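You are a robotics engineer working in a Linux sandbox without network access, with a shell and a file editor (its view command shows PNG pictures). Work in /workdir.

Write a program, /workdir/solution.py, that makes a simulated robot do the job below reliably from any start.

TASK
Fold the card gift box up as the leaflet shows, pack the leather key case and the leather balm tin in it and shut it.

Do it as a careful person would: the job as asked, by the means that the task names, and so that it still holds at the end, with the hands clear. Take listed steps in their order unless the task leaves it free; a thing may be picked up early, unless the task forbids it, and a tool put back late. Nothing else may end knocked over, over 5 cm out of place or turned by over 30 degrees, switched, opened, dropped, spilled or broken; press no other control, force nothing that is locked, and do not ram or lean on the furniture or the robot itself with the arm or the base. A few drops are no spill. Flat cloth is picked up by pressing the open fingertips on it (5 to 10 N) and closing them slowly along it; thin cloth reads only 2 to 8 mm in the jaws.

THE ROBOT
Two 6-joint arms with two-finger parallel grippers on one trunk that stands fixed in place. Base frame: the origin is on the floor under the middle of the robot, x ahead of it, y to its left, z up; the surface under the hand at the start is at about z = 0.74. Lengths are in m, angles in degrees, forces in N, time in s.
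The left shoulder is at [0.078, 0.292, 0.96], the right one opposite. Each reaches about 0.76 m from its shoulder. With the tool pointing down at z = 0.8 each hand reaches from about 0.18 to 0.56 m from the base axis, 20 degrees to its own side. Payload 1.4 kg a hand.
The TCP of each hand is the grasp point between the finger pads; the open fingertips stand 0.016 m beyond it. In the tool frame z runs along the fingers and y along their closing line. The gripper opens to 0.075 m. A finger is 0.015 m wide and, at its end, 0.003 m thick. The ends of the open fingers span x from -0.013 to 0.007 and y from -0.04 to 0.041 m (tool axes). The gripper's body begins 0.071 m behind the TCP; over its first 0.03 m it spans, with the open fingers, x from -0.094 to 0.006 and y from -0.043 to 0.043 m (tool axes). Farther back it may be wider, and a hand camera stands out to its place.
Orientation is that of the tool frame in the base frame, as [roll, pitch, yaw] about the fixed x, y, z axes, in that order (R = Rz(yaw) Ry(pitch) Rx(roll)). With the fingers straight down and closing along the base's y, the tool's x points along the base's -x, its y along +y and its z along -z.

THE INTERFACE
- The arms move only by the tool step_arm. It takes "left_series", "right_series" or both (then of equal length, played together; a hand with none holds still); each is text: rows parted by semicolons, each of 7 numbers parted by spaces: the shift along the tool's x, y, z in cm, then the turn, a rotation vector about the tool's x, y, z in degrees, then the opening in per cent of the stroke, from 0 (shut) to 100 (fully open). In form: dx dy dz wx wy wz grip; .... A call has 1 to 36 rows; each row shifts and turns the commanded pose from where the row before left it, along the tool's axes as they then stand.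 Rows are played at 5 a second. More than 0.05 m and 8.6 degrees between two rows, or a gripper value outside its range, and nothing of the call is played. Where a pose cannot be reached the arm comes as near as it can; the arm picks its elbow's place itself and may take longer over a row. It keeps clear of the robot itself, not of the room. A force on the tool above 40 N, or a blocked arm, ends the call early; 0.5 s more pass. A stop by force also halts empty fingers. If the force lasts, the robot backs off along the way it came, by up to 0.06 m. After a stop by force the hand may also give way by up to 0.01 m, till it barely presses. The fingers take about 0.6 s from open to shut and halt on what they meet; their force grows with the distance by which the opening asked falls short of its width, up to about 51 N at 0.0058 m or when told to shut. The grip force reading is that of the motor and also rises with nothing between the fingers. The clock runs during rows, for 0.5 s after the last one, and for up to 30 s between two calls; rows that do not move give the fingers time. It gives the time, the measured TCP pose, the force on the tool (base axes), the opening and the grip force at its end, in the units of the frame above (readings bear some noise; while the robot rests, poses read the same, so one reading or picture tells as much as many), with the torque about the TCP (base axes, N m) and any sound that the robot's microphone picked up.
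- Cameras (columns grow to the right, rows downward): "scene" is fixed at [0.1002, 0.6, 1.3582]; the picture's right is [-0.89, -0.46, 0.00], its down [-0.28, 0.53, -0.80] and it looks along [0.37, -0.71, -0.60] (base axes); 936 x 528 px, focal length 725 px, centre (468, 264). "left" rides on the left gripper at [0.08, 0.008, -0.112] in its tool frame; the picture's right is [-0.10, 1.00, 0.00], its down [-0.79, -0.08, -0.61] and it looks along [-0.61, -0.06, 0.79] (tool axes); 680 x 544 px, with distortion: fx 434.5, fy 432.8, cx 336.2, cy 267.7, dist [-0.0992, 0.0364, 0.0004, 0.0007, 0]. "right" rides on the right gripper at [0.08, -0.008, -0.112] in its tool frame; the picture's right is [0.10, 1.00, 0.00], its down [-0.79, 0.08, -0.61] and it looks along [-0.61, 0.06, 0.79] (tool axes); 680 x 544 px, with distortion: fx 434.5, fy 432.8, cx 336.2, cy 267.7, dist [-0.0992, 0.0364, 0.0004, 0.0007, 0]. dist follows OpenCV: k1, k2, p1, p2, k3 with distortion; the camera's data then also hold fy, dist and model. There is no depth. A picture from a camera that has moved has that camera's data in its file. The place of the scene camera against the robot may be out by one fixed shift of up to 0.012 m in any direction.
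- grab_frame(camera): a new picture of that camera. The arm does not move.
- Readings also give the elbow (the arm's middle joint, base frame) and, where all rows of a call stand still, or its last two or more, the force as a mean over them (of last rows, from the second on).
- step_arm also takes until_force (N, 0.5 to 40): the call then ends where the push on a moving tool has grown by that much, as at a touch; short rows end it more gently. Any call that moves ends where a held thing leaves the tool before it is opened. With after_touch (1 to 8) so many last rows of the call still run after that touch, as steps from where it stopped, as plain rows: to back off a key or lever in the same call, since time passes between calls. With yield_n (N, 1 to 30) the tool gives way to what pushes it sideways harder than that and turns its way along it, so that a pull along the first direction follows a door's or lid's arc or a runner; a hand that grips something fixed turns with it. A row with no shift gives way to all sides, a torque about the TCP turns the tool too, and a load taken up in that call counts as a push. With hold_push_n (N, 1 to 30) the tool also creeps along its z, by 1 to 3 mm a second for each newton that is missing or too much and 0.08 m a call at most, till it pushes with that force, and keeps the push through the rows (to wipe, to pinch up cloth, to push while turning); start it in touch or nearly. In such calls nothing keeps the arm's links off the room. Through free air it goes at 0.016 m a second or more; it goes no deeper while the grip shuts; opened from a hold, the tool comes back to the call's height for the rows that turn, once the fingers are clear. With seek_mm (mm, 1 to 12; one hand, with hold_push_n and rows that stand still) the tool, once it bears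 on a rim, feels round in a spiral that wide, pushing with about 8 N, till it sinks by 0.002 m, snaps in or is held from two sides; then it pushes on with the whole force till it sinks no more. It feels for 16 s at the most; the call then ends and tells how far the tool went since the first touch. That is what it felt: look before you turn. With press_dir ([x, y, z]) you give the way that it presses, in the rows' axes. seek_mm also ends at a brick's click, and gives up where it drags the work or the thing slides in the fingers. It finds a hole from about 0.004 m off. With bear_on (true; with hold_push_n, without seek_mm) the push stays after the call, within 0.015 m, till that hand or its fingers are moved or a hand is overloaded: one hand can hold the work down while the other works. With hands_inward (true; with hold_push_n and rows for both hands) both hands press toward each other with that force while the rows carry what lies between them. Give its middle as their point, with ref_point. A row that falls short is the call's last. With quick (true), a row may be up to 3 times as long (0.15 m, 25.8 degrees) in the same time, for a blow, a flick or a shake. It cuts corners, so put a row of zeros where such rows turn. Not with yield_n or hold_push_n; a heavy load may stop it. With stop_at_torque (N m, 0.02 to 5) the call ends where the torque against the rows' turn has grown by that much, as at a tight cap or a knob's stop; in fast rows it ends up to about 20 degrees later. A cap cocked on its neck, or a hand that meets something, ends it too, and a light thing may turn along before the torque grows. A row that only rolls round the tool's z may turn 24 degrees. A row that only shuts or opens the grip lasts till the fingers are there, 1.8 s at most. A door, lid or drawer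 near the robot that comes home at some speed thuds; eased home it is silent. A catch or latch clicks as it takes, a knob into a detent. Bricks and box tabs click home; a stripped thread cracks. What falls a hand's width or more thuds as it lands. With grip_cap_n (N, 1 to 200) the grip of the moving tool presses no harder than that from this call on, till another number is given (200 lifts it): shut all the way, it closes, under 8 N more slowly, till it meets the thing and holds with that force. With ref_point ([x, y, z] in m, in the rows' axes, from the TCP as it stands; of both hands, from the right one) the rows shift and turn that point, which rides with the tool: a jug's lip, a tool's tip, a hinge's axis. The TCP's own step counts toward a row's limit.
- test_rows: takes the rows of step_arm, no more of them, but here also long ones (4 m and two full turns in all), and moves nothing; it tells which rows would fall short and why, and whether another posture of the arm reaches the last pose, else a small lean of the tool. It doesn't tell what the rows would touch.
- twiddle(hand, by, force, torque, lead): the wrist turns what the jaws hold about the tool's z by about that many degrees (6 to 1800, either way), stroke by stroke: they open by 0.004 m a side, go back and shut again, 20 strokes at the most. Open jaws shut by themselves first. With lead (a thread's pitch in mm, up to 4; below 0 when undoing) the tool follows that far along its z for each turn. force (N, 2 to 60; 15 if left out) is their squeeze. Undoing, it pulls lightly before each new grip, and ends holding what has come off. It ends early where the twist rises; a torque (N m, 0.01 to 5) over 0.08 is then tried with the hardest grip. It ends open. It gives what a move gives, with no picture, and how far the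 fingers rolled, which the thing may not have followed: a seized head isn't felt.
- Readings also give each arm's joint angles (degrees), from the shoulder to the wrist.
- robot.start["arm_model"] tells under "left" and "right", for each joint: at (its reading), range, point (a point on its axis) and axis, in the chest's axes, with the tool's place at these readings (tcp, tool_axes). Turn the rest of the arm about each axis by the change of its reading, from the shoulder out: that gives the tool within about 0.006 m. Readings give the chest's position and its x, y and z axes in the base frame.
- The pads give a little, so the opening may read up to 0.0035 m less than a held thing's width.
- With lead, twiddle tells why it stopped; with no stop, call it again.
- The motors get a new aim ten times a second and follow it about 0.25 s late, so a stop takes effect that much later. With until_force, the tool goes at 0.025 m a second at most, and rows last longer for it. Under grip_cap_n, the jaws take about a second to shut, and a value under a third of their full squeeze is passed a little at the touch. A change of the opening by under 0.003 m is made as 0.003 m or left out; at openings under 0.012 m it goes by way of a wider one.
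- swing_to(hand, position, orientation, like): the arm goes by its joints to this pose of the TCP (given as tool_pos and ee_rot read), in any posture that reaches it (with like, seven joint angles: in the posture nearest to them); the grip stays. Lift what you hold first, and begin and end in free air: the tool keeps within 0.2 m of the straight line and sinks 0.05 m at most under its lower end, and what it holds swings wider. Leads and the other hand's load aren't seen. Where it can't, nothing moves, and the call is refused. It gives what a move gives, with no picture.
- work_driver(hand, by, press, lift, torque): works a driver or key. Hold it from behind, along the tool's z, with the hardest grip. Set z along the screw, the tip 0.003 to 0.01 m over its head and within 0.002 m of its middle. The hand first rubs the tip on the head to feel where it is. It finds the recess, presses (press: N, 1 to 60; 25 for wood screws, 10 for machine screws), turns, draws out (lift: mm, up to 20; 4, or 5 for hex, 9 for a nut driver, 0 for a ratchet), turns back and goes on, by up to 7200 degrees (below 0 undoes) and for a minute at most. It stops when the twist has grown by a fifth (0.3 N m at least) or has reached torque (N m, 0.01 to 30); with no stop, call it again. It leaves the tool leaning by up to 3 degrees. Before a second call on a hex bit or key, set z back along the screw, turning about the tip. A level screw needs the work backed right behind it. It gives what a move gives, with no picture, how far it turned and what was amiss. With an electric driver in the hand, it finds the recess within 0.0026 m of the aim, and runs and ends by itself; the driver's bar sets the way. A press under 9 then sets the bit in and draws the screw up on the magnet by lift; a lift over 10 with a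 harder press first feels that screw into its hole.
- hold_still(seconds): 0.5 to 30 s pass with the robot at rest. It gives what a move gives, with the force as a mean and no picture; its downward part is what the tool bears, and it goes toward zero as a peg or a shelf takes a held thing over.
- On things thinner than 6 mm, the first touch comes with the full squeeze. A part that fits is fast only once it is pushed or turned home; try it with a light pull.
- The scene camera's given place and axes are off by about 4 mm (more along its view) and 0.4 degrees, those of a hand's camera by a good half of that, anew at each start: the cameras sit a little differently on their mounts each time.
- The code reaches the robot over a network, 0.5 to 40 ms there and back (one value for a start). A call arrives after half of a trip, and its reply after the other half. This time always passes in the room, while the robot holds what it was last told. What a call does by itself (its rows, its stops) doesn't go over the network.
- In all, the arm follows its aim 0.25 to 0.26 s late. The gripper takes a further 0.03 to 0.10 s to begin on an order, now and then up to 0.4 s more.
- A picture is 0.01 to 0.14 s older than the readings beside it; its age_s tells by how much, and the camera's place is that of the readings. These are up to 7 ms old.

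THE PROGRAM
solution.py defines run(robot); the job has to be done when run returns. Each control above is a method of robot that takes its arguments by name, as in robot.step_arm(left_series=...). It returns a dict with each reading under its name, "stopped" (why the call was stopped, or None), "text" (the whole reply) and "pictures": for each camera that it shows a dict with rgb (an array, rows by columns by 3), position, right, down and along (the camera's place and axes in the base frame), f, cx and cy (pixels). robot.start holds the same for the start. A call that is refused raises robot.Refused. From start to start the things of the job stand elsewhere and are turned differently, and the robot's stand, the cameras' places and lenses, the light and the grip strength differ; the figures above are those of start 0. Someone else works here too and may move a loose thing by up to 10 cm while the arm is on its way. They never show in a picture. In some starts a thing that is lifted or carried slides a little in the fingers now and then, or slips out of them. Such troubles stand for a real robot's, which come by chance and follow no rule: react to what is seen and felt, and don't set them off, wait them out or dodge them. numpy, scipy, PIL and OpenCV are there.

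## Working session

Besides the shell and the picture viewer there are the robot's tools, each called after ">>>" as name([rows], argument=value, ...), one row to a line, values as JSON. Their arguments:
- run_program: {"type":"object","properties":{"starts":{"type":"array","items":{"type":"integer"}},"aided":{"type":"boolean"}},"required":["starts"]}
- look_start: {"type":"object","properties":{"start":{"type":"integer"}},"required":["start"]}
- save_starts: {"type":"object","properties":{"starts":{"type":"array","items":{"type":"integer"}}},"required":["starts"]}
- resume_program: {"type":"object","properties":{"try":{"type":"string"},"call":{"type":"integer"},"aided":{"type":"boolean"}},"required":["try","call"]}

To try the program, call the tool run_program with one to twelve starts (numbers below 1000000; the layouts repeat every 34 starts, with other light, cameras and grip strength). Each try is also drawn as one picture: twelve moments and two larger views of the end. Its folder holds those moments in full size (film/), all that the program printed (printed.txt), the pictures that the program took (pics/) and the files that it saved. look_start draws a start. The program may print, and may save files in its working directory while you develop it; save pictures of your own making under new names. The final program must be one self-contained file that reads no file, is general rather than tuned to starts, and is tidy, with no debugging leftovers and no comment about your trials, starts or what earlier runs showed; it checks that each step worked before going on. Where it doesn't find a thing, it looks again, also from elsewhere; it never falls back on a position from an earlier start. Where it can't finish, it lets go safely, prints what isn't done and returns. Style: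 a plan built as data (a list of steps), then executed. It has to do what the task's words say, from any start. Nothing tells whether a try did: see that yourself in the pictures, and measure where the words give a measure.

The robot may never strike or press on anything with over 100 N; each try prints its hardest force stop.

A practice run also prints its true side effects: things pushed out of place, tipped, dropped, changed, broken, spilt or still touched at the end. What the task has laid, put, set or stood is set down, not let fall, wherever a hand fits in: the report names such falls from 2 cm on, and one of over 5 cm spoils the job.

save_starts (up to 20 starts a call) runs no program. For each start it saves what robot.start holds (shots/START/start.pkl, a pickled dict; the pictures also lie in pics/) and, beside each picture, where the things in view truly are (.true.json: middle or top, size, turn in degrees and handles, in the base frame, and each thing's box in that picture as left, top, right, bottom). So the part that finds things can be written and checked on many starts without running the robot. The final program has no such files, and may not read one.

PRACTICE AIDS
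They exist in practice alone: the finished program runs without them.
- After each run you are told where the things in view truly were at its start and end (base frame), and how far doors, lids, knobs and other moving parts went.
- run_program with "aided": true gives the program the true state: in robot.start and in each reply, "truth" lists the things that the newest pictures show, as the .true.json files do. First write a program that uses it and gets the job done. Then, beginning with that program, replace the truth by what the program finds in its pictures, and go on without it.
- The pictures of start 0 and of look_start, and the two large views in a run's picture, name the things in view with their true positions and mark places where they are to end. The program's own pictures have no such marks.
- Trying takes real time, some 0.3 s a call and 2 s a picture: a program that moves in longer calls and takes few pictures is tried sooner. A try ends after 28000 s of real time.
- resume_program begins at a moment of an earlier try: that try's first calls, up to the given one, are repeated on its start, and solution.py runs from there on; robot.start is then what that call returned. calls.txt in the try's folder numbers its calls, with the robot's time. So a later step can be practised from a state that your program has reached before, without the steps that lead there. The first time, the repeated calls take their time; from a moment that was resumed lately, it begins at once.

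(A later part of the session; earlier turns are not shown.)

>>> run_program(starts=[174,176,180,194,196,197,201,203,170,183,189,191], aided=true)

```text
start 174: the program ran to its end; ended at 264 s after 135 calls; force stops 0; side effects: none; picture: runs/059_start174/film.png
truly, at the start (base frame, m): card gift box middle [0.479, -0.181, 0.741], turned 177.0 degrees; leather key case middle [0.637, 0.129, 0.75], turned 115.0 degrees; card gift box inside top [0.479, -0.182, 0.743], turned 177.0 degrees; leather balm tin middle [0.508, 0.139, 0.75], turned -89.0 degrees; card gift box lid flap middle [0.464, -0.442, 0.741], turned to 0.0 degrees (shut 90.0, open 0.0); card gift box right lid wing middle [0.368, -0.357, 0.741], turned to 0.0 degrees (shut 90.0, open 0.0); card gift box lid middle [0.469, -0.36, 0.741], turned to -0.0 degrees (shut 90.0, open 0.0); card gift box right back ear middle [0.362, -0.266, 0.741], turned to 0.0 degrees (shut 90.0, open 0.0); card gift box left lid wing middle [0.569, -0.368, 0.741], turned to 0.0 degrees (shut 90.0, open 0.0); card gift box back wall middle [0.474, -0.273, 0.741], turned to -0.0 degrees (shut 90.0, open 0.0); card gift box right side middle [0.367, -0.174, 0.741], turned to -0.0 degrees (shut 90.0, open 0.0); card gift box left back ear middle [0.585, -0.279, 0.741], turned to 0.0 degrees (shut 90.0, open 0.0)
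truly, at the end (base frame, m): card gift box middle [0.479, -0.181, 0.741], turned 177.0 degrees; leather key case middle [0.646, 0.06, 0.764], turned 133.0 degrees; card gift box inside top [0.479, -0.182, 0.743], turned 177.0 degrees; leather balm tin middle [0.38, 0.375, 0.75], turned 92.0 degrees; card gift box right lid wing middle [0.368, -0.357, 0.741], turned to 0.0 degrees (shut 90.0, open 0.0); card gift box right back ear middle [0.362, -0.266, 0.741], turned to 0.0 degrees (shut 90.0, open 0.0); card gift box lid flap middle [0.464, -0.442, 0.741], turned to 0.0 degrees (shut 90.0, open 0.0); card gift box lid middle [0.469, -0.36, 0.741], turned to -0.0 degrees (shut 90.0, open 0.0); card gift box back wall middle [0.474, -0.273, 0.741], turned to -0.0 degrees (shut 90.0, open 0.0); card gift box right side middle [0.367, -0.174, 0.741], turned to -0.0 degrees (shut 90.0, open 0.0); card gift box left lid wing middle [0.569, -0.368, 0.741], turned to 0.0 degrees (shut 90.0, open 0.0)
truly, parts that move: card gift box lid flap turns from 90 (shut) to 0 (open) degrees: 0 at the start, 0 to 0 on the way, 0 at the end; card gift box right lid wing turns from 90 (shut) to 0 (open) degrees: 0 at the start, 0 to 0 on the way, 0 at the end; card gift box lid turns from 90 (shut) to 0 (open) degrees: -0 at the start, -0 to -0 on the way, -0 at the end; card gift box right back ear turns from 90 (shut) to 0 (open) degrees: 0 at the start, 0 to 0 on the way, 0 at the end; card gift box left lid wing turns from 90 (shut) to 0 (open) degrees: 0 at the start, 0 to 0 on the way, 0 at the end; card gift box back wall turns from 90 (shut) to 0 (open) degrees: -0 at the start, -0 to -0 on the way, -0 at the end; card gift box right side turns from 90 (shut) to 0 (open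) degrees: -0 at the start, -0 to -0 on the way, -0 at the end; card gift box left back ear turns from 90 (shut) to 0 (open) degrees: 0 at the start, 0 to 0 on the way, 0 at the end
Trying to put the key case aside: the key case is not between the fingers
Trying to put the key case aside: the key case is not between the fingers
Trying to put the key case aside: the key case is not between the fingers
Trying to put the key case aside: the key case is not between the fingers

start 176: the program ran to its end; ended at 1143 s after 452 calls; force stops 1, the hardest at 40 N; side effects: none; picture: runs/059_start176/film.png
truly, at the start (base frame, m): card gift box middle [0.493, -0.204, 0.741], turned -149.0 degrees; leather key case middle [0.638, 0.017, 0.75], turned 158.0 degrees; card gift box inside top [0.494, -0.206, 0.743], turned -149.0 degrees; leather balm tin middle [0.477, 0.091, 0.75], turned -96.0 degrees; card gift box right front ear middle [0.35, -0.183, 0.741], turned to -0.0 degrees (shut 90.0, open 0.0); card gift box right side middle [0.397, -0.262, 0.741], turned to -0.0 degrees (shut 90.0, open 0.0); card gift box front wall middle [0.446, -0.125, 0.741], turned to -0.0 degrees (shut 90.0, open 0.0); card gift box wall top middle [0.431, -0.101, 0.741], turned to -0.0 degrees (shut 90.0, open 0.0); card gift box inner wall middle [0.416, -0.076, 0.741], turned to -0.0 degrees (shut 90.0, open 0.0); card gift box right back ear middle [0.445, -0.341, 0.741], turned to 0.0 degrees (shut 90.0, open 0.0); card gift box back wall middle [0.541, -0.283, 0.741], turned to -0.0 degrees (shut 90.0, open 0.0); card gift box left front ear middle [0.541, -0.067, 0.741], turned to -0.0 degrees (shut 90.0, open 0.0); card gift box right lid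 wing middle [0.501, -0.412, 0.741], turned to 0.0 degrees (shut 90.0, open 0.0); card gift box left side middle [0.589, -0.146, 0.741], turned to -0.0 degrees (shut 90.0, open 0.0); card gift box lid middle [0.586, -0.358, 0.741], turned to -0.0 degrees (shut 90.0, open 0.0); card gift box left back ear middle [0.637, -0.225, 0.741], turned to 0.0 degrees (shut 90.0, open 0.0)
truly, at the end (base frame, m): card gift box right front ear middle [0.347, 0.073, 0.767], turned to 89.6 degrees (shut 90.0, open 0.0); card gift box wall top middle [0.404, 0.075, 0.792], turned to 92.5 degrees (shut 90.0, open 0.0); card gift box front wall middle [0.404, 0.078, 0.767], turned to 89.5 degrees (shut 90.0, open 0.0)
truly, parts that move: card gift box right front ear turns from 90 (shut) to 0 (open) degrees: -0 at the start, -24.7 to 152.2 on the way, 89.6 at the end; card gift box right side turns from 90 (shut) to 0 (open) degrees: -0 at the start, -0 to 147 on the way, 89.8 at the end; card gift box front wall turns from 90 (shut) to 0 (open) degrees: -0 at the start, -2.1 to 90.5 on the way, 89.5 at the end; card gift box wall top turns from 90 (shut) to 0 (open) degrees: -0 at the start, -0.1 to 97.7 on the way, 92.5 at the end; card gift box inner wall turns from 90 (shut) to 0 (open) degrees: -0 at the start, -0 to 101.4 on the way, 86.7 at the end; card gift box right back ear turns from 90 (shut) to 0 (open) degrees: 0 at the start, -25 to 155.7 on the way, 89.5 at the end; card gift box back wall turns from 90 (shut) to 0 (open) degrees: -0 at the start, -1.3 to 90.5 on the way, 87.6 at the end; card gift box left front ear turns from 90 (shut) to 0 (open) degrees: -0 at the start, -29.7 to 147.2 on the way, 89.6 at the end
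Trying to fold the far wing: the robot stopped early (stopped in row 15 (right hand): the force on the tool passed its limit at 40 N (the readings are from after the stop); the commanded pose is now the measured one)
Trying to pack the balm tin: the balm tin is not between the fingers

start 180: the program ran to its end; ended at 1029 s after 405 calls; force stops 0; side effects: none; picture: runs/059_start180/film.png
truly, at the start (base frame, m): card gift box middle [0.483, 0.036, 0.741], turned -177.0 degrees; leather key case middle [0.642, 0.298, 0.75], turned -112.0 degrees; card gift box inside top [0.483, 0.034, 0.743], turned -177.0 degrees; leather balm tin middle [0.507, 0.284, 0.75], turned -108.0 degrees; card gift box right back ear middle [0.375, -0.061, 0.741], turned to 0.0 degrees (shut 90.0, open 0.0); card gift box right lid wing middle [0.39, -0.151, 0.741], turned to 0.0 degrees (shut 90.0, open 0.0); card gift box right side middle [0.371, 0.031, 0.741], turned to -0.0 degrees (shut 90.0, open 0.0); card gift box inner wall middle [0.476, 0.185, 0.741], turned to -0.0 degrees (shut 90.0, open 0.0); card gift box back wall middle [0.487, -0.057, 0.741], turned to -0.0 degrees (shut 90.0, open 0.0); card gift box right front ear middle [0.367, 0.123, 0.741], turned to -0.0 degrees (shut 90.0, open 0.0); card gift box wall top middle [0.478, 0.157, 0.741], turned to -0.0 degrees (shut 90.0, open 0.0); card gift box lid middle [0.491, -0.143, 0.741], turned to -0.0 degrees (shut 90.0, open 0.0); card gift box front wall middle [0.479, 0.128, 0.741], turned to -0.0 degrees (shut 90.0, open 0.0); card gift box lid flap middle [0.494, -0.226, 0.741], turned to 0.0 degrees (shut 90.0, open 0.0); card gift box left back ear middle [0.599, -0.051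, 0.741], turned to 0.0 degrees (shut 90.0, open 0.0); card gift box left front ear middle [0.591, 0.133, 0.741], turned to -0.0 degrees (shut 90.0, open 0.0)
truly, at the end (base frame, m): card gift box middle [0.406, 0.019, 0.741], turned -179.0 degrees; card gift box right front ear middle [0.348, 0.082, 0.767], turned to 89.6 degrees (shut 90.0, open 0.0); card gift box wall top middle [0.406, 0.083, 0.792], turned to 91.0 degrees (shut 90.0, open 0.0)
truly, parts that move: card gift box right back ear turns from 90 (shut) to 0 (open) degrees: 0 at the start, -26 to 155.8 on the way, 89.5 at the end; card gift box right lid wing turns from 90 (shut) to 0 (open) degrees: 0 at the start, 0 to 156.7 on the way, 91.5 at the end; card gift box right side turns from 90 (shut) to 0 (open) degrees: -0 at the start, -0 to 147.4 on the way, 89.8 at the end; card gift box inner wall turns from 90 (shut) to 0 (open) degrees: -0 at the start, -0 to 108.6 on the way, 88.2 at the end; card gift box back wall turns from 90 (shut) to 0 (open) degrees: -0 at the start, -1.6 to 90.5 on the way, 87.6 at the end; card gift box right front ear turns from 90 (shut) to 0 (open) degrees: -0 at the start, -25.7 to 152.4 on the way, 89.6 at the end; card gift box wall top turns from 90 (shut) to 0 (open) degrees: -0 at the start, -0.1 to 97.6 on the way, 91 at the end; card gift box lid turns from 90 (shut) to 0 (open) degrees: -0 at the start, -0.3 to 93.1 on the way, 93.1 at the end

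start 194: the program ran to its end; ended at 1155 s after 451 calls; force stops 0; side effects: none; picture: runs/059_start194/film.png
truly, at the start (base frame, m): card gift box middle [0.5, -0.179, 0.741], turned -156.0 degrees; leather key case middle [0.592, 0.123, 0.75], turned -72.0 degrees; card gift box inside top [0.501, -0.18, 0.743], turned -156.0 degrees; leather balm tin middle [0.492, 0.094, 0.75], turned -81.0 degrees; card gift box right lid wing middle [0.484, -0.386, 0.741], turned to 0.0 degrees (shut 90.0, open 0.0); card gift box right back ear middle [0.436, -0.308, 0.741], turned to 0.0 degrees (shut 90.0, open 0.0); card gift box right side middle [0.398, -0.225, 0.741], turned to -0.0 degrees (shut 90.0, open 0.0); card gift box lid middle [0.574, -0.342, 0.741], turned to -0.0 degrees (shut 90.0, open 0.0); card gift box right front ear middle [0.36, -0.141, 0.741], turned to -0.0 degrees (shut 90.0, open 0.0); card gift box back wall middle [0.538, -0.263, 0.741], turned to -0.0 degrees (shut 90.0, open 0.0); card gift box lid flap middle [0.609, -0.417, 0.741], turned to 0.0 degrees (shut 90.0, open 0.0)
truly, at the end (base frame, m): card gift box middle [0.402, 0.018, 0.741], turned -179.0 degrees; card gift box right front ear middle [0.343, 0.08, 0.767], turned to 89.6 degrees (shut 90.0, open 0.0); card gift box wall top middle [0.401, 0.082, 0.792], turned to 91.2 degrees (shut 90.0, open 0.0); card gift box front wall middle [0.4, 0.085, 0.767], turned to 89.4 degrees (shut 90.0, open 0.0)
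truly, parts that move: card gift box right lid wing turns from 90 (shut) to 0 (open) degrees: 0 at the start, 0 to 161.2 on the way, 93.9 at the end; card gift box right back ear turns from 90 (shut) to 0 (open) degrees: 0 at the start, -27.3 to 156.4 on the way, 89.6 at the end; card gift box right side turns from 90 (shut) to 0 (open) degrees: -0 at the start, -0 to 147.7 on the way, 89.8 at the end; card gift box lid turns from 90 (shut) to 0 (open) degrees: -0 at the start, -0.4 to 93.6 on the way, 93.6 at the end; card gift box right front ear turns from 90 (shut) to 0 (open) degrees: -0 at the start, -26.9 to 153 on the way, 89.6 at the end; card gift box back wall turns from 90 (shut) to 0 (open) degrees: -0 at the start, -1.6 to 90.5 on the way, 87.6 at the end; card gift box lid flap turns from 90 (shut) to 0 (open) degrees: 0 at the start, 0 to 121.2 on the way, 86.1 at the end; card gift box front wall turns from 90 (shut) to 0 (open) degrees: -0 at the start, -3.3 to 90.4 on the way, 89.4 at the end
Trying to put the key case aside: the key case is not between the fingers
Trying to pack the key case: the robot stopped early (stopped in row 7 (left hand): the held thing left the tool; the commanded pose is now the measured one)

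start 196: the program ran to its end; ended at 1148 s after 446 calls; force stops 0; side effects: none; picture: runs/059_start196/film.png
truly, at the start (base frame, m): card gift box middle [0.467, -0.198, 0.741], turned -12.0 degrees; leather key case middle [0.637, 0.137, 0.75], turned -71.0 degrees; card gift box inside top [0.468, -0.196, 0.743], turned -12.0 degrees; leather balm tin middle [0.533, 0.134, 0.75], turned -120.0 degrees; card gift box left side middle [0.358, -0.174, 0.741], turned to -0.0 degrees (shut 90.0, open 0.0); card gift box left front ear middle [0.339, -0.265, 0.741], turned to -0.0 degrees (shut 90.0, open 0.0); card gift box left back ear middle [0.377, -0.085, 0.741], turned to 0.0 degrees (shut 90.0, open 0.0); card gift box front wall middle [0.448, -0.288, 0.741], turned to -0.0 degrees (shut 90.0, open 0.0); card gift box wall top middle [0.442, -0.316, 0.741], turned to -0.0 degrees (shut 90.0, open 0.0); card gift box inner wall middle [0.436, -0.344, 0.741], turned to -0.0 degrees (shut 90.0, open 0.0); card gift box back wall middle [0.487, -0.107, 0.741], turned to -0.0 degrees (shut 90.0, open 0.0); card gift box left lid wing middle [0.406, 0.002, 0.741], turned to 0.0 degrees (shut 90.0, open 0.0); card gift box right side middle [0.577, -0.221, 0.741], turned to -0.0 degrees (shut 90.0, open 0.0); card gift box right front ear middle [0.558, -0.311, 0.741], turned to -0.0 degrees (shut 90.0, open 0.0); card gift box lid middle [0.505, -0.022, 0.741], turned to -0.0 degrees (shut 90.0, open 0.0); card gift box right back ear middle [0.596, -0.131, 0.741], turned to 0.0 degrees (shut 90.0, open 0.0)
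truly, at the end (base frame, m): card gift box middle [0.409, 0.011, 0.741], turned -179.0 degrees; card gift box right front ear middle [0.35, 0.073, 0.767], turned to 89.6 degrees (shut 90.0, open 0.0); card gift box wall top middle [0.407, 0.074, 0.793], turned to 88.5 degrees (shut 90.0, open 0.0)
truly, parts that move: card gift box left side turns from 90 (shut) to 0 (open) degrees: -0 at the start, -0 to 147.1 on the way, 89.8 at the end; card gift box left front ear turns from 90 (shut) to 0 (open) degrees: -0 at the start, -24.9 to 148.3 on the way, 89.6 at the end; card gift box left back ear turns from 90 (shut) to 0 (open) degrees: 0 at the start, -25.2 to 148.2 on the way, 89.5 at the end; card gift box front wall turns from 90 (shut) to 0 (open) degrees: -0 at the start, -4.1 to 90.5 on the way, 89.4 at the end; card gift box wall top turns from 90 (shut) to 0 (open) degrees: -0 at the start, -0.2 to 97.5 on the way, 88.5 at the end; card gift box inner wall turns from 90 (shut) to 0 (open) degrees: -0 at the start, -0 to 109.7 on the way, 90.7 at the end; card gift box back wall turns from 90 (shut) to 0 (open) degrees: -0 at the start, -1.4 to 90.5 on the way, 87.6 at the end; card gift box left lid wing turns from 90 (shut) to 0 (open) degrees: 0 at the start, 0 to 159.1 on the way, 91.1 at the end
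Trying to turn the front ears in: an ear has sprung back

start 197: the program ran to its end; ended at 1083 s after 420 calls; force stops 0; side effects: none; picture: runs/059_start197/film.png
truly, at the start (base frame, m): card gift box middle [0.52, -0.066, 0.741], turned 163.0 degrees; leather key case middle [0.639, 0.24, 0.75], turned 111.0 degrees; card gift box inside top [0.519, -0.067, 0.743], turned 163.0 degrees; leather balm tin middle [0.544, 0.222, 0.75], turned -114.0 degrees; card gift box lid flap middle [0.446, -0.317, 0.741], turned to 0.0 degrees (shut 90.0, open 0.0); card gift box right lid wing middle [0.371, -0.212, 0.741], turned to 0.0 degrees (shut 90.0, open 0.0); card gift box lid middle [0.469, -0.238, 0.741], turned to -0.0 degrees (shut 90.0, open 0.0); card gift box left lid wing middle [0.565, -0.269, 0.741], turned to 0.0 degrees (shut 90.0, open 0.0); card gift box right back ear middle [0.386, -0.122, 0.741], turned to 0.0 degrees (shut 90.0, open 0.0)
truly, at the end (base frame, m): card gift box middle [0.457, 0.015, 0.741], turned -179.0 degrees
truly, parts that move: card gift box lid flap turns from 90 (shut) to 0 (open) degrees: 0 at the start, 0 to 119.4 on the way, 86.2 at the end; card gift box right lid wing turns from 90 (shut) to 0 (open) degrees: 0 at the start, 0 to 154.1 on the way, 89.8 at the end; card gift box lid turns from 90 (shut) to 0 (open) degrees: -0 at the start, -1 to 93.5 on the way, 93.5 at the end; card gift box left lid wing turns from 90 (shut) to 0 (open) degrees: 0 at the start, 0 to 159.7 on the way, 93.2 at the end; card gift box right back ear turns from 90 (shut) to 0 (open) degrees: 0 at the start, -25.7 to 156 on the way, 89.5 at the end; card gift box back wall turns from 90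 (shut) to 0 (open) degrees: -0 at the start, -1 to 90.5 on the way, 87.6 at the end; card gift box right front ear turns from 90 (shut) to 0 (open) degrees: -0 at the start, -25.4 to 152.1 on the way, 89.6 at the end; card gift box right side turns from 90 (shut) to 0 (open) degrees: -0 at the start, -0 to 147.2 on the way, 89.8 at the end

start 201: the program ran to its end; ended at 97 s after 68 calls; force stops 0; side effects: none; picture: runs/059_start201/film.png
truly, at the start (base frame, m): card gift box middle [0.534, -0.169, 0.741], turned 173.0 degrees; leather key case middle [0.633, 0.062, 0.75], turned 161.0 degrees; card gift box inside top [0.533, -0.17, 0.743], turned 173.0 degrees; leather balm tin middle [0.471, 0.056, 0.75], turned -90.0 degrees; card gift box right back ear middle [0.411, -0.246, 0.741], turned to 0.0 degrees (shut 90.0, open 0.0); card gift box right side middle [0.422, -0.155, 0.741], turned to -0.0 degrees (shut 90.0, open 0.0); card gift box right lid wing middle [0.411, -0.337, 0.741], turned to 0.0 degrees (shut 90.0, open 0.0); card gift box right front ear middle [0.434, -0.063, 0.741], turned to -0.0 degrees (shut 90.0, open 0.0); card gift box back wall middle [0.522, -0.26, 0.741], turned to -0.0 degrees (shut 90.0, open 0.0); card gift box lid middle [0.512, -0.347, 0.741], turned to -0.0 degrees (shut 90.0, open 0.0); card gift box front wall middle [0.545, -0.077, 0.741], turned to -0.0 degrees (shut 90.0, open 0.0); card gift box wall top middle [0.548, -0.048, 0.741], turned to -0.0 degrees (shut 90.0, open 0.0); card gift box inner wall middle [0.552, -0.02, 0.741], turned to -0.0 degrees (shut 90.0, open 0.0); card gift box lid flap middle [0.502, -0.428, 0.741], turned to 0.0 degrees (shut 90.0, open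 0.0); card gift box left back ear middle [0.634, -0.273, 0.741], turned to 0.0 degrees (shut 90.0, open 0.0); card gift box left side middle [0.645, -0.182, 0.741], turned to -0.0 degrees (shut 90.0, open 0.0)
truly, at the end (base frame, m): card gift box middle [0.534, -0.169, 0.741], turned 173.0 degrees; leather key case middle [0.633, 0.062, 0.75], turned 161.0 degrees; leather balm tin middle [0.471, 0.056, 0.75], turned -90.0 degrees; card gift box right lid wing middle [0.411, -0.337, 0.741], turned to 0.0 degrees (shut 90.0, open 0.0); card gift box right back ear middle [0.411, -0.246, 0.741], turned to 0.0 degrees (shut 90.0, open 0.0); card gift box lid flap middle [0.502, -0.428, 0.741], turned to 0.0 degrees (shut 90.0, open 0.0); card gift box lid middle [0.512, -0.347, 0.741], turned to -0.0 degrees (shut 90.0, open 0.0); card gift box back wall middle [0.522, -0.26, 0.741], turned to -0.0 degrees (shut 90.0, open 0.0); card gift box right side middle [0.422, -0.155, 0.741], turned to -0.0 degrees (shut 90.0, open 0.0)
truly, parts that move: card gift box right back ear turns from 90 (shut) to 0 (open) degrees: 0 at the start, 0 to 0 on the way, 0 at the end; card gift box right side turns from 90 (shut) to 0 (open) degrees: -0 at the start, -0 to -0 on the way, -0 at the end; card gift box right lid wing turns from 90 (shut) to 0 (open) degrees: 0 at the start, 0 to 0 on the way, 0 at the end; card gift box right front ear turns from 90 (shut) to 0 (open) degrees: -0 at the start, -0 to -0 on the way, -0 at the end; card gift box back wall turns from 90 (shut) to 0 (open) degrees: -0 at the start, -0 to -0 on the way, -0 at the end; card gift box lid turns from 90 (shut) to 0 (open) degrees: -0 at the start, -0 to -0 on the way, -0 at the end; card gift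 box front wall turns from 90 (shut) to 0 (open) degrees: -0 at the start, -0 to -0 on the way, -0 at the end; card gift box wall top turns from 90 (shut) to 0 (open) degrees: -0 at the start, -0 to -0 on the way, -0 at the end
Trying to find the blank, the leaflet and the things: the blank does not show well
Trying to find the blank, the leaflet and the things: the blank does not show well
Trying to find the blank, the leaflet and the things: the blank does not show well
Trying to find the blank, the leaflet and the things: the blank does not show well

start 203: the program ran to its end; ended at 1078 s after 422 calls; force stops 1, the hardest at 40 N; side effects: none; picture: runs/059_start203/film.png
truly, at the start (base frame, m): card gift box middle [0.495, -0.111, 0.741], turned -174.0 degrees; leather key case middle [0.617, 0.165, 0.75], turned -92.0 degrees; card gift box inside top [0.495, -0.113, 0.743], turned -174.0 degrees; leather balm tin middle [0.51, 0.128, 0.75], turned -72.0 degrees; card gift box right lid wing middle [0.414, -0.303, 0.741], turned to 0.0 degrees (shut 90.0, open 0.0); card gift box lid flap middle [0.523, -0.371, 0.741], turned to 0.0 degrees (shut 90.0, open 0.0); card gift box lid middle [0.514, -0.29, 0.741], turned to -0.0 degrees (shut 90.0, open 0.0); card gift box right back ear middle [0.393, -0.215, 0.741], turned to 0.0 degrees (shut 90.0, open 0.0); card gift box back wall middle [0.505, -0.203, 0.741], turned to -0.0 degrees (shut 90.0, open 0.0); card gift box left lid wing middle [0.615, -0.281, 0.741], turned to 0.0 degrees (shut 90.0, open 0.0)
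truly, at the end (base frame, m): card gift box middle [0.406, 0.014, 0.741], turned 180.0 degrees; card gift box wall top middle [0.406, 0.078, 0.792], turned to 93.9 degrees (shut 90.0, open 0.0)
truly, parts that move: card gift box right lid wing turns from 90 (shut) to 0 (open) degrees: 0 at the start, 0 to 162.2 on the way, 94.2 at the end; card gift box lid flap turns from 90 (shut) to 0 (open) degrees: 0 at the start, 0 to 116.9 on the way, 85.8 at the end; card gift box lid turns from 90 (shut) to 0 (open) degrees: -0 at the start, -1.5 to 93.9 on the way, 93.9 at the end; card gift box right back ear turns from 90 (shut) to 0 (open) degrees: 0 at the start, -27.6 to 155.9 on the way, 89.5 at the end; card gift box back wall turns from 90 (shut) to 0 (open) degrees: -0 at the start, -1.3 to 90.5 on the way, 87.6 at the end; card gift box left lid wing turns from 90 (shut) to 0 (open) degrees: 0 at the start, 0 to 157.1 on the way, 91.3 at the end; card gift box right side turns from 90 (shut) to 0 (open) degrees: -0 at the start, -0 to 147.9 on the way, 89.8 at the end; card gift box right front ear turns from 90 (shut) to 0 (open) degrees: -0 at the start, -27.2 to 152.8 on the way, 89.6 at the end
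Trying to fold the near wing: the robot stopped early (stopped in row 15 (right hand): the force on the tool passed its limit at 40 N (the readings are from after the stop); the commanded pose is now the measured one)

start 170: the program ran to its end; ended at 1007 s after 393 calls; force stops 0; side effects: none; picture: runs/059_start170/film.png
truly, at the start (base frame, m): card gift box middle [0.315, -0.047, 0.741], turned 164.0 degrees; leather key case middle [0.485, 0.186, 0.75], turned -106.0 degrees; card gift box inside top [0.315, -0.049, 0.743], turned 164.0 degrees; leather balm tin middle [0.388, 0.195, 0.75], turned -122.0 degrees; card gift box back wall middle [0.289, -0.136, 0.741], turned to -0.0 degrees (shut 90.0, open 0.0); card gift box left side middle [0.423, -0.079, 0.741], turned to -0.0 degrees (shut 90.0, open 0.0); card gift box left back ear middle [0.397, -0.167, 0.741], turned to 0.0 degrees (shut 90.0, open 0.0); card gift box front wall middle [0.341, 0.041, 0.741], turned to -0.0 degrees (shut 90.0, open 0.0); card gift box right side middle [0.207, -0.015, 0.741], turned to -0.0 degrees (shut 90.0, open 0.0); card gift box inner wall middle [0.357, 0.096, 0.741], turned to -0.0 degrees (shut 90.0, open 0.0); card gift box lid middle [0.264, -0.219, 0.741], turned to -0.0 degrees (shut 90.0, open 0.0); card gift box wall top middle [0.349, 0.069, 0.741], turned to -0.0 degrees (shut 90.0, open 0.0); card gift box left front ear middle [0.449, 0.01, 0.741], turned to -0.0 degrees (shut 90.0, open 0.0); card gift box right front ear middle [0.234, 0.073, 0.741], turned to -0.0 degrees (shut 90.0, open 0.0); card gift box left lid wing middle [0.36, -0.25, 0.741], turned to 0.0 degrees (shut 90.0, open 0.0); card gift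 box lid flap middle [0.241, -0.298, 0.741], turned to 0.0 degrees (shut 90.0, open 0.0)
truly, at the end (base frame, m): card gift box right front ear middle [0.333, 0.077, 0.767], turned to 89.6 degrees (shut 90.0, open 0.0); card gift box wall top middle [0.39, 0.079, 0.792], turned to 91.5 degrees (shut 90.0, open 0.0); card gift box front wall middle [0.39, 0.083, 0.767], turned to 89.4 degrees (shut 90.0, open 0.0)
truly, parts that move: card gift box back wall turns from 90 (shut) to 0 (open) degrees: -0 at the start, -1.1 to 90.5 on the way, 87.6 at the end; card gift box left side turns from 90 (shut) to 0 (open) degrees: -0 at the start, -0 to 149.1 on the way, 89.8 at the end; card gift box left back ear turns from 90 (shut) to 0 (open) degrees: 0 at the start, -30.5 to 150.8 on the way, 89.5 at the end; card gift box front wall turns from 90 (shut) to 0 (open) degrees: -0 at the start, -2.1 to 90.5 on the way, 89.4 at the end; card gift box right side turns from 90 (shut) to 0 (open) degrees: -0 at the start, -0 to 147.3 on the way, 89.8 at the end; card gift box inner wall turns from 90 (shut) to 0 (open) degrees: -0 at the start, -0 to 107.8 on the way, 87.7 at the end; card gift box lid turns from 90 (shut) to 0 (open) degrees: -0 at the start, -1.4 to 93.9 on the way, 93.9 at the end; card gift box wall top turns from 90 (shut) to 0 (open) degrees: -0 at the start, -0 to 97.3 on the way, 91.5 at the end

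start 183: the program ran to its end; ended at 1093 s after 431 calls; force stops 0; side effects: none; picture: runs/059_start183/film.png
truly, at the start (base frame, m): card gift box middle [0.479, -0.077, 0.741], turned -177.0 degrees; leather key case middle [0.576, 0.225, 0.75], turned 139.0 degrees; card gift box inside top [0.479, -0.079, 0.743], turned -177.0 degrees; leather balm tin middle [0.473, 0.246, 0.75], turned -63.0 degrees; card gift box lid flap middle [0.492, -0.339, 0.741], turned to 0.0 degrees (shut 90.0, open 0.0); card gift box right lid wing middle [0.388, -0.264, 0.741], turned to 0.0 degrees (shut 90.0, open 0.0); card gift box lid middle [0.488, -0.256, 0.741], turned to -0.0 degrees (shut 90.0, open 0.0); card gift box right back ear middle [0.372, -0.175, 0.741], turned to 0.0 degrees (shut 90.0, open 0.0); card gift box left lid wing middle [0.589, -0.254, 0.741], turned to 0.0 degrees (shut 90.0, open 0.0); card gift box back wall middle [0.484, -0.169, 0.741], turned to -0.0 degrees (shut 90.0, open 0.0)
truly, at the end (base frame, m): card gift box middle [0.402, 0.017, 0.741], turned 180.0 degrees; card gift box right front ear middle [0.345, 0.08, 0.767], turned to 89.6 degrees (shut 90.0, open 0.0); card gift box wall top middle [0.402, 0.08, 0.792], turned to 91.8 degrees (shut 90.0, open 0.0); card gift box front wall middle [0.402, 0.083, 0.767], turned to 89.4 degrees (shut 90.0, open 0.0)
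truly, parts that move: card gift box lid flap turns from 90 (shut) to 0 (open) degrees: 0 at the start, 0 to 119.7 on the way, 86 at the end; card gift box right lid wing turns from 90 (shut) to 0 (open) degrees: 0 at the start, 0 to 160.7 on the way, 93 at the end; card gift box lid turns from 90 (shut) to 0 (open) degrees: -0 at the start, -0.4 to 93.8 on the way, 93.8 at the end; card gift box right back ear turns from 90 (shut) to 0 (open) degrees: 0 at the start, -20.7 to 155.8 on the way, 89.4 at the end; card gift box left lid wing turns from 90 (shut) to 0 (open) degrees: 0 at the start, 0 to 167.5 on the way, 95.9 at the end; card gift box back wall turns from 90 (shut) to 0 (open) degrees: -0 at the start, -2.2 to 90.5 on the way, 87.6 at the end; card gift box right side turns from 90 (shut) to 0 (open) degrees: -0 at the start, -0 to 145.5 on the way, 89.6 at the end; card gift box inner wall turns from 90 (shut) to 0 (open) degrees: -0 at the start, -0 to 100.4 on the way, 87.4 at the end
Trying to fold one side up: the robot stopped early (stopped in row 18 (left hand): the arm was blocked (hand on something outside); the commanded pose is now the measured one)

start 189: the program ran to its end; ended at 1004 s after 393 calls; force stops 0; side effects: none; picture: runs/059_start189/film.png
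truly, at the start (base frame, m): card gift box middle [0.429, -0.101, 0.741], turned -150.0 degrees; leather key case middle [0.566, 0.169, 0.75], turned -83.0 degrees; card gift box inside top [0.43, -0.103, 0.743], turned -150.0 degrees; leather balm tin middle [0.43, 0.129, 0.75], turned -94.0 degrees; card gift box right side middle [0.332, -0.158, 0.741], turned to -0.0 degrees (shut 90.0, open 0.0); card gift box right front ear middle [0.286, -0.078, 0.741], turned to -0.0 degrees (shut 90.0, open 0.0); card gift box right back ear middle [0.379, -0.237, 0.741], turned to 0.0 degrees (shut 90.0, open 0.0); card gift box front wall middle [0.382, -0.022, 0.741], turned to -0.0 degrees (shut 90.0, open 0.0); card gift box wall top middle [0.368, 0.003, 0.741], turned to -0.0 degrees (shut 90.0, open 0.0); card gift box inner wall middle [0.353, 0.028, 0.741], turned to -0.0 degrees (shut 90.0, open 0.0); card gift box back wall middle [0.476, -0.181, 0.741], turned to -0.0 degrees (shut 90.0, open 0.0); card gift box left front ear middle [0.479, 0.035, 0.741], turned to -0.0 degrees (shut 90.0, open 0.0); card gift box right lid wing middle [0.434, -0.31, 0.741], turned to 0.0 degrees (shut 90.0, open 0.0); card gift box left side middle [0.526, -0.044, 0.741], turned to -0.0 degrees (shut 90.0, open 0.0); card gift box lid middle [0.52, -0.256, 0.741], turned to -0.0 degrees (shut 90.0, open 0.0); card gift box left back ear middle [0.572, -0.124, 0.741], turned to 0.0 degrees (shut 90.0, open 0.0)
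truly, at the end (base frame, m): card gift box middle [0.401, 0.015, 0.741], turned -180.0 degrees; card gift box right front ear middle [0.344, 0.078, 0.767], turned to 89.6 degrees (shut 90.0, open 0.0); card gift box wall top middle [0.401, 0.079, 0.793], turned to 90.5 degrees (shut 90.0, open 0.0); card gift box front wall middle [0.401, 0.082, 0.767], turned to 89.4 degrees (shut 90.0, open 0.0)
truly, parts that move: card gift box right side turns from 90 (shut) to 0 (open) degrees: -0 at the start, -0 to 147 on the way, 89.8 at the end; card gift box right front ear turns from 90 (shut) to 0 (open) degrees: -0 at the start, -24.7 to 152.6 on the way, 89.6 at the end; card gift box right back ear turns from 90 (shut) to 0 (open) degrees: 0 at the start, -25 to 156.1 on the way, 89.5 at the end; card gift box front wall turns from 90 (shut) to 0 (open) degrees: -0 at the start, -2.7 to 90.4 on the way, 89.4 at the end; card gift box wall top turns from 90 (shut) to 0 (open) degrees: -0 at the start, -0.3 to 97.4 on the way, 90.5 at the end; card gift box inner wall turns from 90 (shut) to 0 (open) degrees: -0 at the start, -0 to 108.6 on the way, 88.7 at the end; card gift box back wall turns from 90 (shut) to 0 (open) degrees: -0 at the start, -1.9 to 90.5 on the way, 87.6 at the end; card gift box left front ear turns from 90 (shut) to 0 (open) degrees: -0 at the start, -27.8 to 145.7 on the way, 89.6 at the end

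start 191: the program ran to its end; ended at 982 s after 390 calls; force stops 0; side effects: none; picture: runs/059_start191/film.png
truly, at the start (base frame, m): card gift box middle [0.39, -0.143, 0.741], turned 158.0 degrees; leather key case middle [0.486, 0.19, 0.75], turned -92.0 degrees; card gift box inside top [0.39, -0.145, 0.743], turned 158.0 degrees; leather balm tin middle [0.388, 0.19, 0.75], turned -87.0 degrees; card gift box back wall middle [0.356, -0.229, 0.741], turned to -0.0 degrees (shut 90.0, open 0.0); card gift box right back ear middle [0.252, -0.188, 0.741], turned to 0.0 degrees (shut 90.0, open 0.0); card gift box right side middle [0.286, -0.102, 0.741], turned to -0.0 degrees (shut 90.0, open 0.0); card gift box lid middle [0.325, -0.31, 0.741], turned to -0.0 degrees (shut 90.0, open 0.0); card gift box left back ear middle [0.461, -0.27, 0.741], turned to 0.0 degrees (shut 90.0, open 0.0); card gift box left side middle [0.495, -0.185, 0.741], turned to -0.0 degrees (shut 90.0, open 0.0); card gift box front wall middle [0.424, -0.058, 0.741], turned to -0.0 degrees (shut 90.0, open 0.0); card gift box right lid wing middle [0.23, -0.276, 0.741], turned to 0.0 degrees (shut 90.0, open 0.0); card gift box right front ear middle [0.32, -0.016, 0.741], turned to -0.0 degrees (shut 90.0, open 0.0); card gift box wall top middle [0.435, -0.031, 0.741], turned to -0.0 degrees (shut 90.0, open 0.0); card gift box left lid wing middle [0.417, -0.35, 0.741], turned to 0.0 degrees (shut 90.0, open 0.0); card gift box left front ear middle [0.528, -0.098, 0.741], turned to -0.0 degrees (shut 90.0, open 0.0)
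truly, at the end (base frame, m): card gift box middle [0.403, 0.012, 0.741], turned -179.0 degrees; card gift box wall top middle [0.402, 0.075, 0.793], turned to 90.5 degrees (shut 90.0, open 0.0); card gift box front wall middle [0.402, 0.079, 0.767], turned to 89.4 degrees (shut 90.0, open 0.0)
truly, parts that move: card gift box back wall turns from 90 (shut) to 0 (open) degrees: -0 at the start, -1.9 to 90.5 on the way, 87.6 at the end; card gift box right back ear turns from 90 (shut) to 0 (open) degrees: 0 at the start, -25.3 to 155.7 on the way, 89.5 at the end; card gift box right side turns from 90 (shut) to 0 (open) degrees: -0 at the start, -0 to 147.1 on the way, 89.8 at the end; card gift box lid turns from 90 (shut) to 0 (open) degrees: -0 at the start, -0.4 to 93.7 on the way, 93.7 at the end; card gift box left back ear turns from 90 (shut) to 0 (open) degrees: 0 at the start, -26.4 to 149 on the way, 89.5 at the end; card gift box left side turns from 90 (shut) to 0 (open) degrees: -0 at the start, -0 to 147.5 on the way, 89.8 at the end; card gift box front wall turns from 90 (shut) to 0 (open) degrees: -0 at the start, -2.6 to 90.5 on the way, 89.4 at the end; card gift box right lid wing turns from 90 (shut) to 0 (open) degrees: 0 at the start, 0 to 160 on the way, 93.3 at the end
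```

```bash
cd /workdir && grep -h "DONE\|GAVE" runs/059_*/log.txt | cut -c1-200; cat runs/059_start174/log.txt | cut -c1-190 | head -90
```

```text
DONE fr=89 to=92 in=88 ba=88 li=94 fl=86 s+=90 fe+=90 be+=90 w+=94 s-=90 fe-=90 be-=90 w-=94
GAVE UP put the key case aside
DONE fr=90 to=92 in=87 ba=88 li=93 fl=86 s+=90 fe+=90 be+=90 w+=88 s-=90 fe-=90 be-=90 w-=89
DONE fr=89 to=91 in=88 ba=88 li=93 fl=87 s+=90 fe+=90 be+=90 w+=92 s-=90 fe-=90 be-=90 w-=92
DONE fr=89 to=92 in=87 ba=88 li=94 fl=86 s+=90 fe+=90 be+=89 w+=93 s-=90 fe-=90 be-=89 w-=96
DONE fr=89 to=90 in=89 ba=88 li=94 fl=86 s+=90 fe+=90 be+=90 w+=94 s-=90 fe-=90 be-=90 w-=94
DONE fr=89 to=90 in=89 ba=88 li=94 fl=86 s+=90 fe+=90 be+=90 w+=93 s-=90 fe-=90 be-=90 w-=92
DONE fr=89 to=91 in=88 ba=88 li=94 fl=86 s+=90 fe+=90 be+=90 w+=94 s-=90 fe-=90 be-=90 w-=95
DONE fr=89 to=88 in=91 ba=88 li=94 fl=86 s+=90 fe+=90 be+=90 w+=93 s-=90 fe-=90 be-=90 w-=91
DONE fr=90 to=94 in=85 ba=88 li=94 fl=86 s+=90 fe+=90 be+=90 w+=90 s-=90 fe-=90 be-=90 w-=93
GAVE UP find the blank, the leaflet and the things
DONE fr=90 to=94 in=85 ba=88 li=94 fl=86 s+=90 fe+=90 be+=90 w+=94 s-=90 fe-=90 be-=90 w-=91
STEP find the blank, the leaflet and the things call 0 t=0 11:34:33
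  9 calibrated 5 miss 1.19 483 -186 176 table [336 496 724 -268 14] line 400 gauge [4 -6] -1.1 lens [0. 0. 0.] [0. 0. 0.]
  44 calibrated 21 miss 1.42 488 -187 176 table [336 492 728 -264 14] line 400 gauge [10 -6] -0.4 lens [ 2.3  0.9 -1.5] [-1.  -1.  -0.6]
STEP put the balm tin aside call 44 t=83 11:37:22
  46 find balm tin 0.78 [516 138] 0 err [-4 5] 0 z750
   chose put_aside:20 L ((60, 0, 0), 180) room 40
  47 take:2 L[-5 -325 37] a[-1 -1 1] F[-1 1 2] g74.6/0 | 488 -187 176  
  51 take:4 L[-6 -326 4] a[-1 0 0] F[1 0 2] g74.6/0 | 488 -187 176  
  52 take:6 L[-4 -327 0] a[-2 1 3] F[-1 0 1] g50.8/24 | 488 -187 176  
  53 put_aside:27 L[134 -556 1] a[-2 1 2] F[1 1 1] g50.8/24 | 488 -187 176  
  54 put_aside:28 L[130 -557 54] a[1 2 -1] F[0 0 -2] g75.0/0 | 488 -187 176  
  56 find balm tin 0.69 [388 378] 0 err [-5 8] 0 z750
STEP put the key case aside call 56 t=115 11:38:12
  58 find key case 0.66 [642 130] 116 err [-7 8] 1 z750
   chose put_aside:20 L ((15, 30, -10), 180) room 15
  59 take:2 L[-130 -326 42] a[-3 0 5] F[9 -1 0] g75.0/0 | 488 -187 176  
  62 take:4 L[-134 -326 15] a[1 0 -3] F[1 0 1] g75.0/0 | 488 -187 176  
  63 take:6 L[-132 -326 8] a[-1 0 4] F[-1 0 0] g0.0/13 | 488 -187 176  
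PRINT Trying to put the key case aside: the key case is not between the fingers
  64 relieve:3 L[-134 -325 10] a[2 -2 -2] F[4 -1 0] g0.0/13 | 488 -187 176  
  65 relieve:3 R[234 282 210] a[1 0 0] F[1 -1 0] g75.0/0 | 488 -187 176  
  66 back_off:5 R[234 282 210] a[1 0 0] F[1 -1 -1] g75.0/0 | 488 -187 176  
  67 relieve:3 R[234 282 210] a[0 0 0] F[1 -1 -1] g75.0/0 | 488 -187 176  
  68 relieve:3 L[-136 -325 13] a[2 -1 -3] F[4 -2 0] g0.0/12 | 488 -187 176  
  69 back_off:5 L[-136 -325 13] a[2 -1 -3] F[4 -1 0] g0.0/12 | 488 -187 176  
  72 look L m0.000 s4426 490 -185 176  | err [-2 -2] -0.2  m0.000 
  74 find key case 0.60 [656 56] 116 err [-8 6] -1 z750
  76 find key case 0.70 [658 56] 116 err [-6 6] -1 z750
   chose put_aside:20 L ((15, 40, -10), 180) room 13
  77 take:2 L[-151 -251 46] a[-2 -3 2] F[0 0 -2] g74.5/0 | 488 -187 176  
  79 take:4 L[-152 -254 12] a[-1 0 1] F[0 0 1] g74.5/0 | 488 -187 176  
   STOP 80 stopped in row 2 (left hand): the held thing left the tool; the commanded pose is now the measured one
  81 take:6 L[-157 -253 17] a[4 0 -4] F[-1 1 2] g0.0/23 | 488 -187 176  
PRINT Trying to put the key case aside: the key case is not between the fingers
  82 relieve:3 L[-158 -252 18] a[0 -2 0] F[-12 3 -2] g0.0/23 | 488 -187 176  
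  83 relieve:3 R[233 283 210] a[0 0 0] F[1 -1 -1] g75.0/0 | 488 -187 176  
  84 back_off:5 R[233 283 210] a[0 0 0] F[1 -1 -1] g75.0/0 | 488 -187 176  
  86 relieve:3 R[233 283 210] a[0 0 0] F[1 0 -1] g75.0/0 | 488 -187 176  
  87 relieve:3 L[-157 -253 18] a[-1 -1 0] F[-11 3 0] g0.0/23 | 488 -187 176  
  88 back_off:5 L[-157 -253 17] a[-1 -1 0] F[-5 1 0] g0.0/23 | 488 -187 176  
  92 look L m0.000 s4446 491 -185 176  | err [-2 -2] -0.1  m0.000 
  94 find key case 0.70 [678 68] 126 err [-9 7] 0 z750
   chose draw_near:8 L [[ -0   0   0 678. ] [  0   0  -0  68. ] room 14
  95 draw_near:10 L[-112 -286 54] a[1 0 -2] F[-1 2 -3] g0.0/36 | 488 -187 176  
  97 find key case 0.45 [638 72] 117 err [-16 20] 1 z764
   chose put_aside:20 L ((15, 40, 0), 180) room 18
  98 take:2 L[-132 -264 41] a[-1 -4 1] F[-12 3 -1] g74.5/0 | 488 -187 176  
  102 take:4 L[-132 -269 9] a[0 1 -3] F[0 0 1] g74.5/0 | 488 -187 176  
  103 take:6 L[-131 -271 5] a[-1 3 2] F[1 0 0] g19.6/24 | 488 -187 176  
PRINT Trying to put the key case aside: the key case is not between the fingers
  104 relieve:3 L[-131 -271 5] a[0 -1 0] F[-1 0 0] g19.6/24 | 488 -187 176  
  105 relieve:3 R[233 283 210] a[0 0 0] F[1 -1 -1] g75.0/0 | 488 -187 176  
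  106 back_off:5 R[233 283 210] a[0 0 0] F[1 -1 -1] g75.0/0 | 488 -187 176  
  107 relieve:3 R[233 283 210] a[0 0 0] F[0 -1 -1] g75.0/0 | 488 -187 176  
  108 relieve:3 L[-131 -271 5] a[0 -1 0] F[-1 0 0] g19.6/24 | 488 -187 176  
  109 back_off:5 L[-131 -271 5] a[0 -1 0] F[1 0 0] g44.5/0 | 488 -187 176  
  112 look L m0.000 s4454 490 -185 176  | err [-2 -2] -0.2  m0.000 
  114 find key case 0.40 [648 66] 136 err [-9 14] 4 z764
  116 find key case 0.11 [410 386] 36 err [-247 334] 83 z764
  118 find key case 0.26 [672 50] 132 err [15 -2] -1 z764
  120 find key case 0.35 [636 76] 132 err [-21 24] -1 z764
  122 find key case 0.40 [640 74] 132 err [-17 22] -1 z764
   chose put_aside:20 L ((0, 40, 0), 180) room 17
  123 take:2 L[-132 -268 43] a[-2 -2 -1] F[-6 0 0] g74.5/0 | 488 -187 176  
  127 take:4 L[-135 -270 5] a[1 0 2] F[1 1 2] g74.5/0 | 488 -187 176  
  128 take:6 L[-134 -270 2] a[-1 0 5] F[1 0 1] g19.6/24 | 488 -187 176  
PRINT Trying to put the key case aside: the key case is not between the fingers
  129 relieve:3 L[-133 -270 2] a[-1 -1 -1] F[4 -1 -1] g19.6/24 | 488 -187 176  
  130 relieve:3 R[232 283 211] a[0 0 0] F[1 0 0] g75.0/0 | 488 -187 176  
  131 back_off:5 R[233 284 211] a[0 0 0] F[1 -1 -1] g75.0/0 | 488 -187 176  
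  132 relieve:3 R[233 284 210] a[0 1 0] F[1 0 0] g75.0/0 | 488 -187 176  
  133 relieve:3 L[-133 -270 2] a[0 -1 0] F[0 0 0] g19.6/24 | 488 -187 176  
  134 back_off:5 L[-133 -270 4] a[0 -1 -2] F[5 -1 0] g44.5/0 | 488 -187 176  
GAVE UP put the key case aside
```

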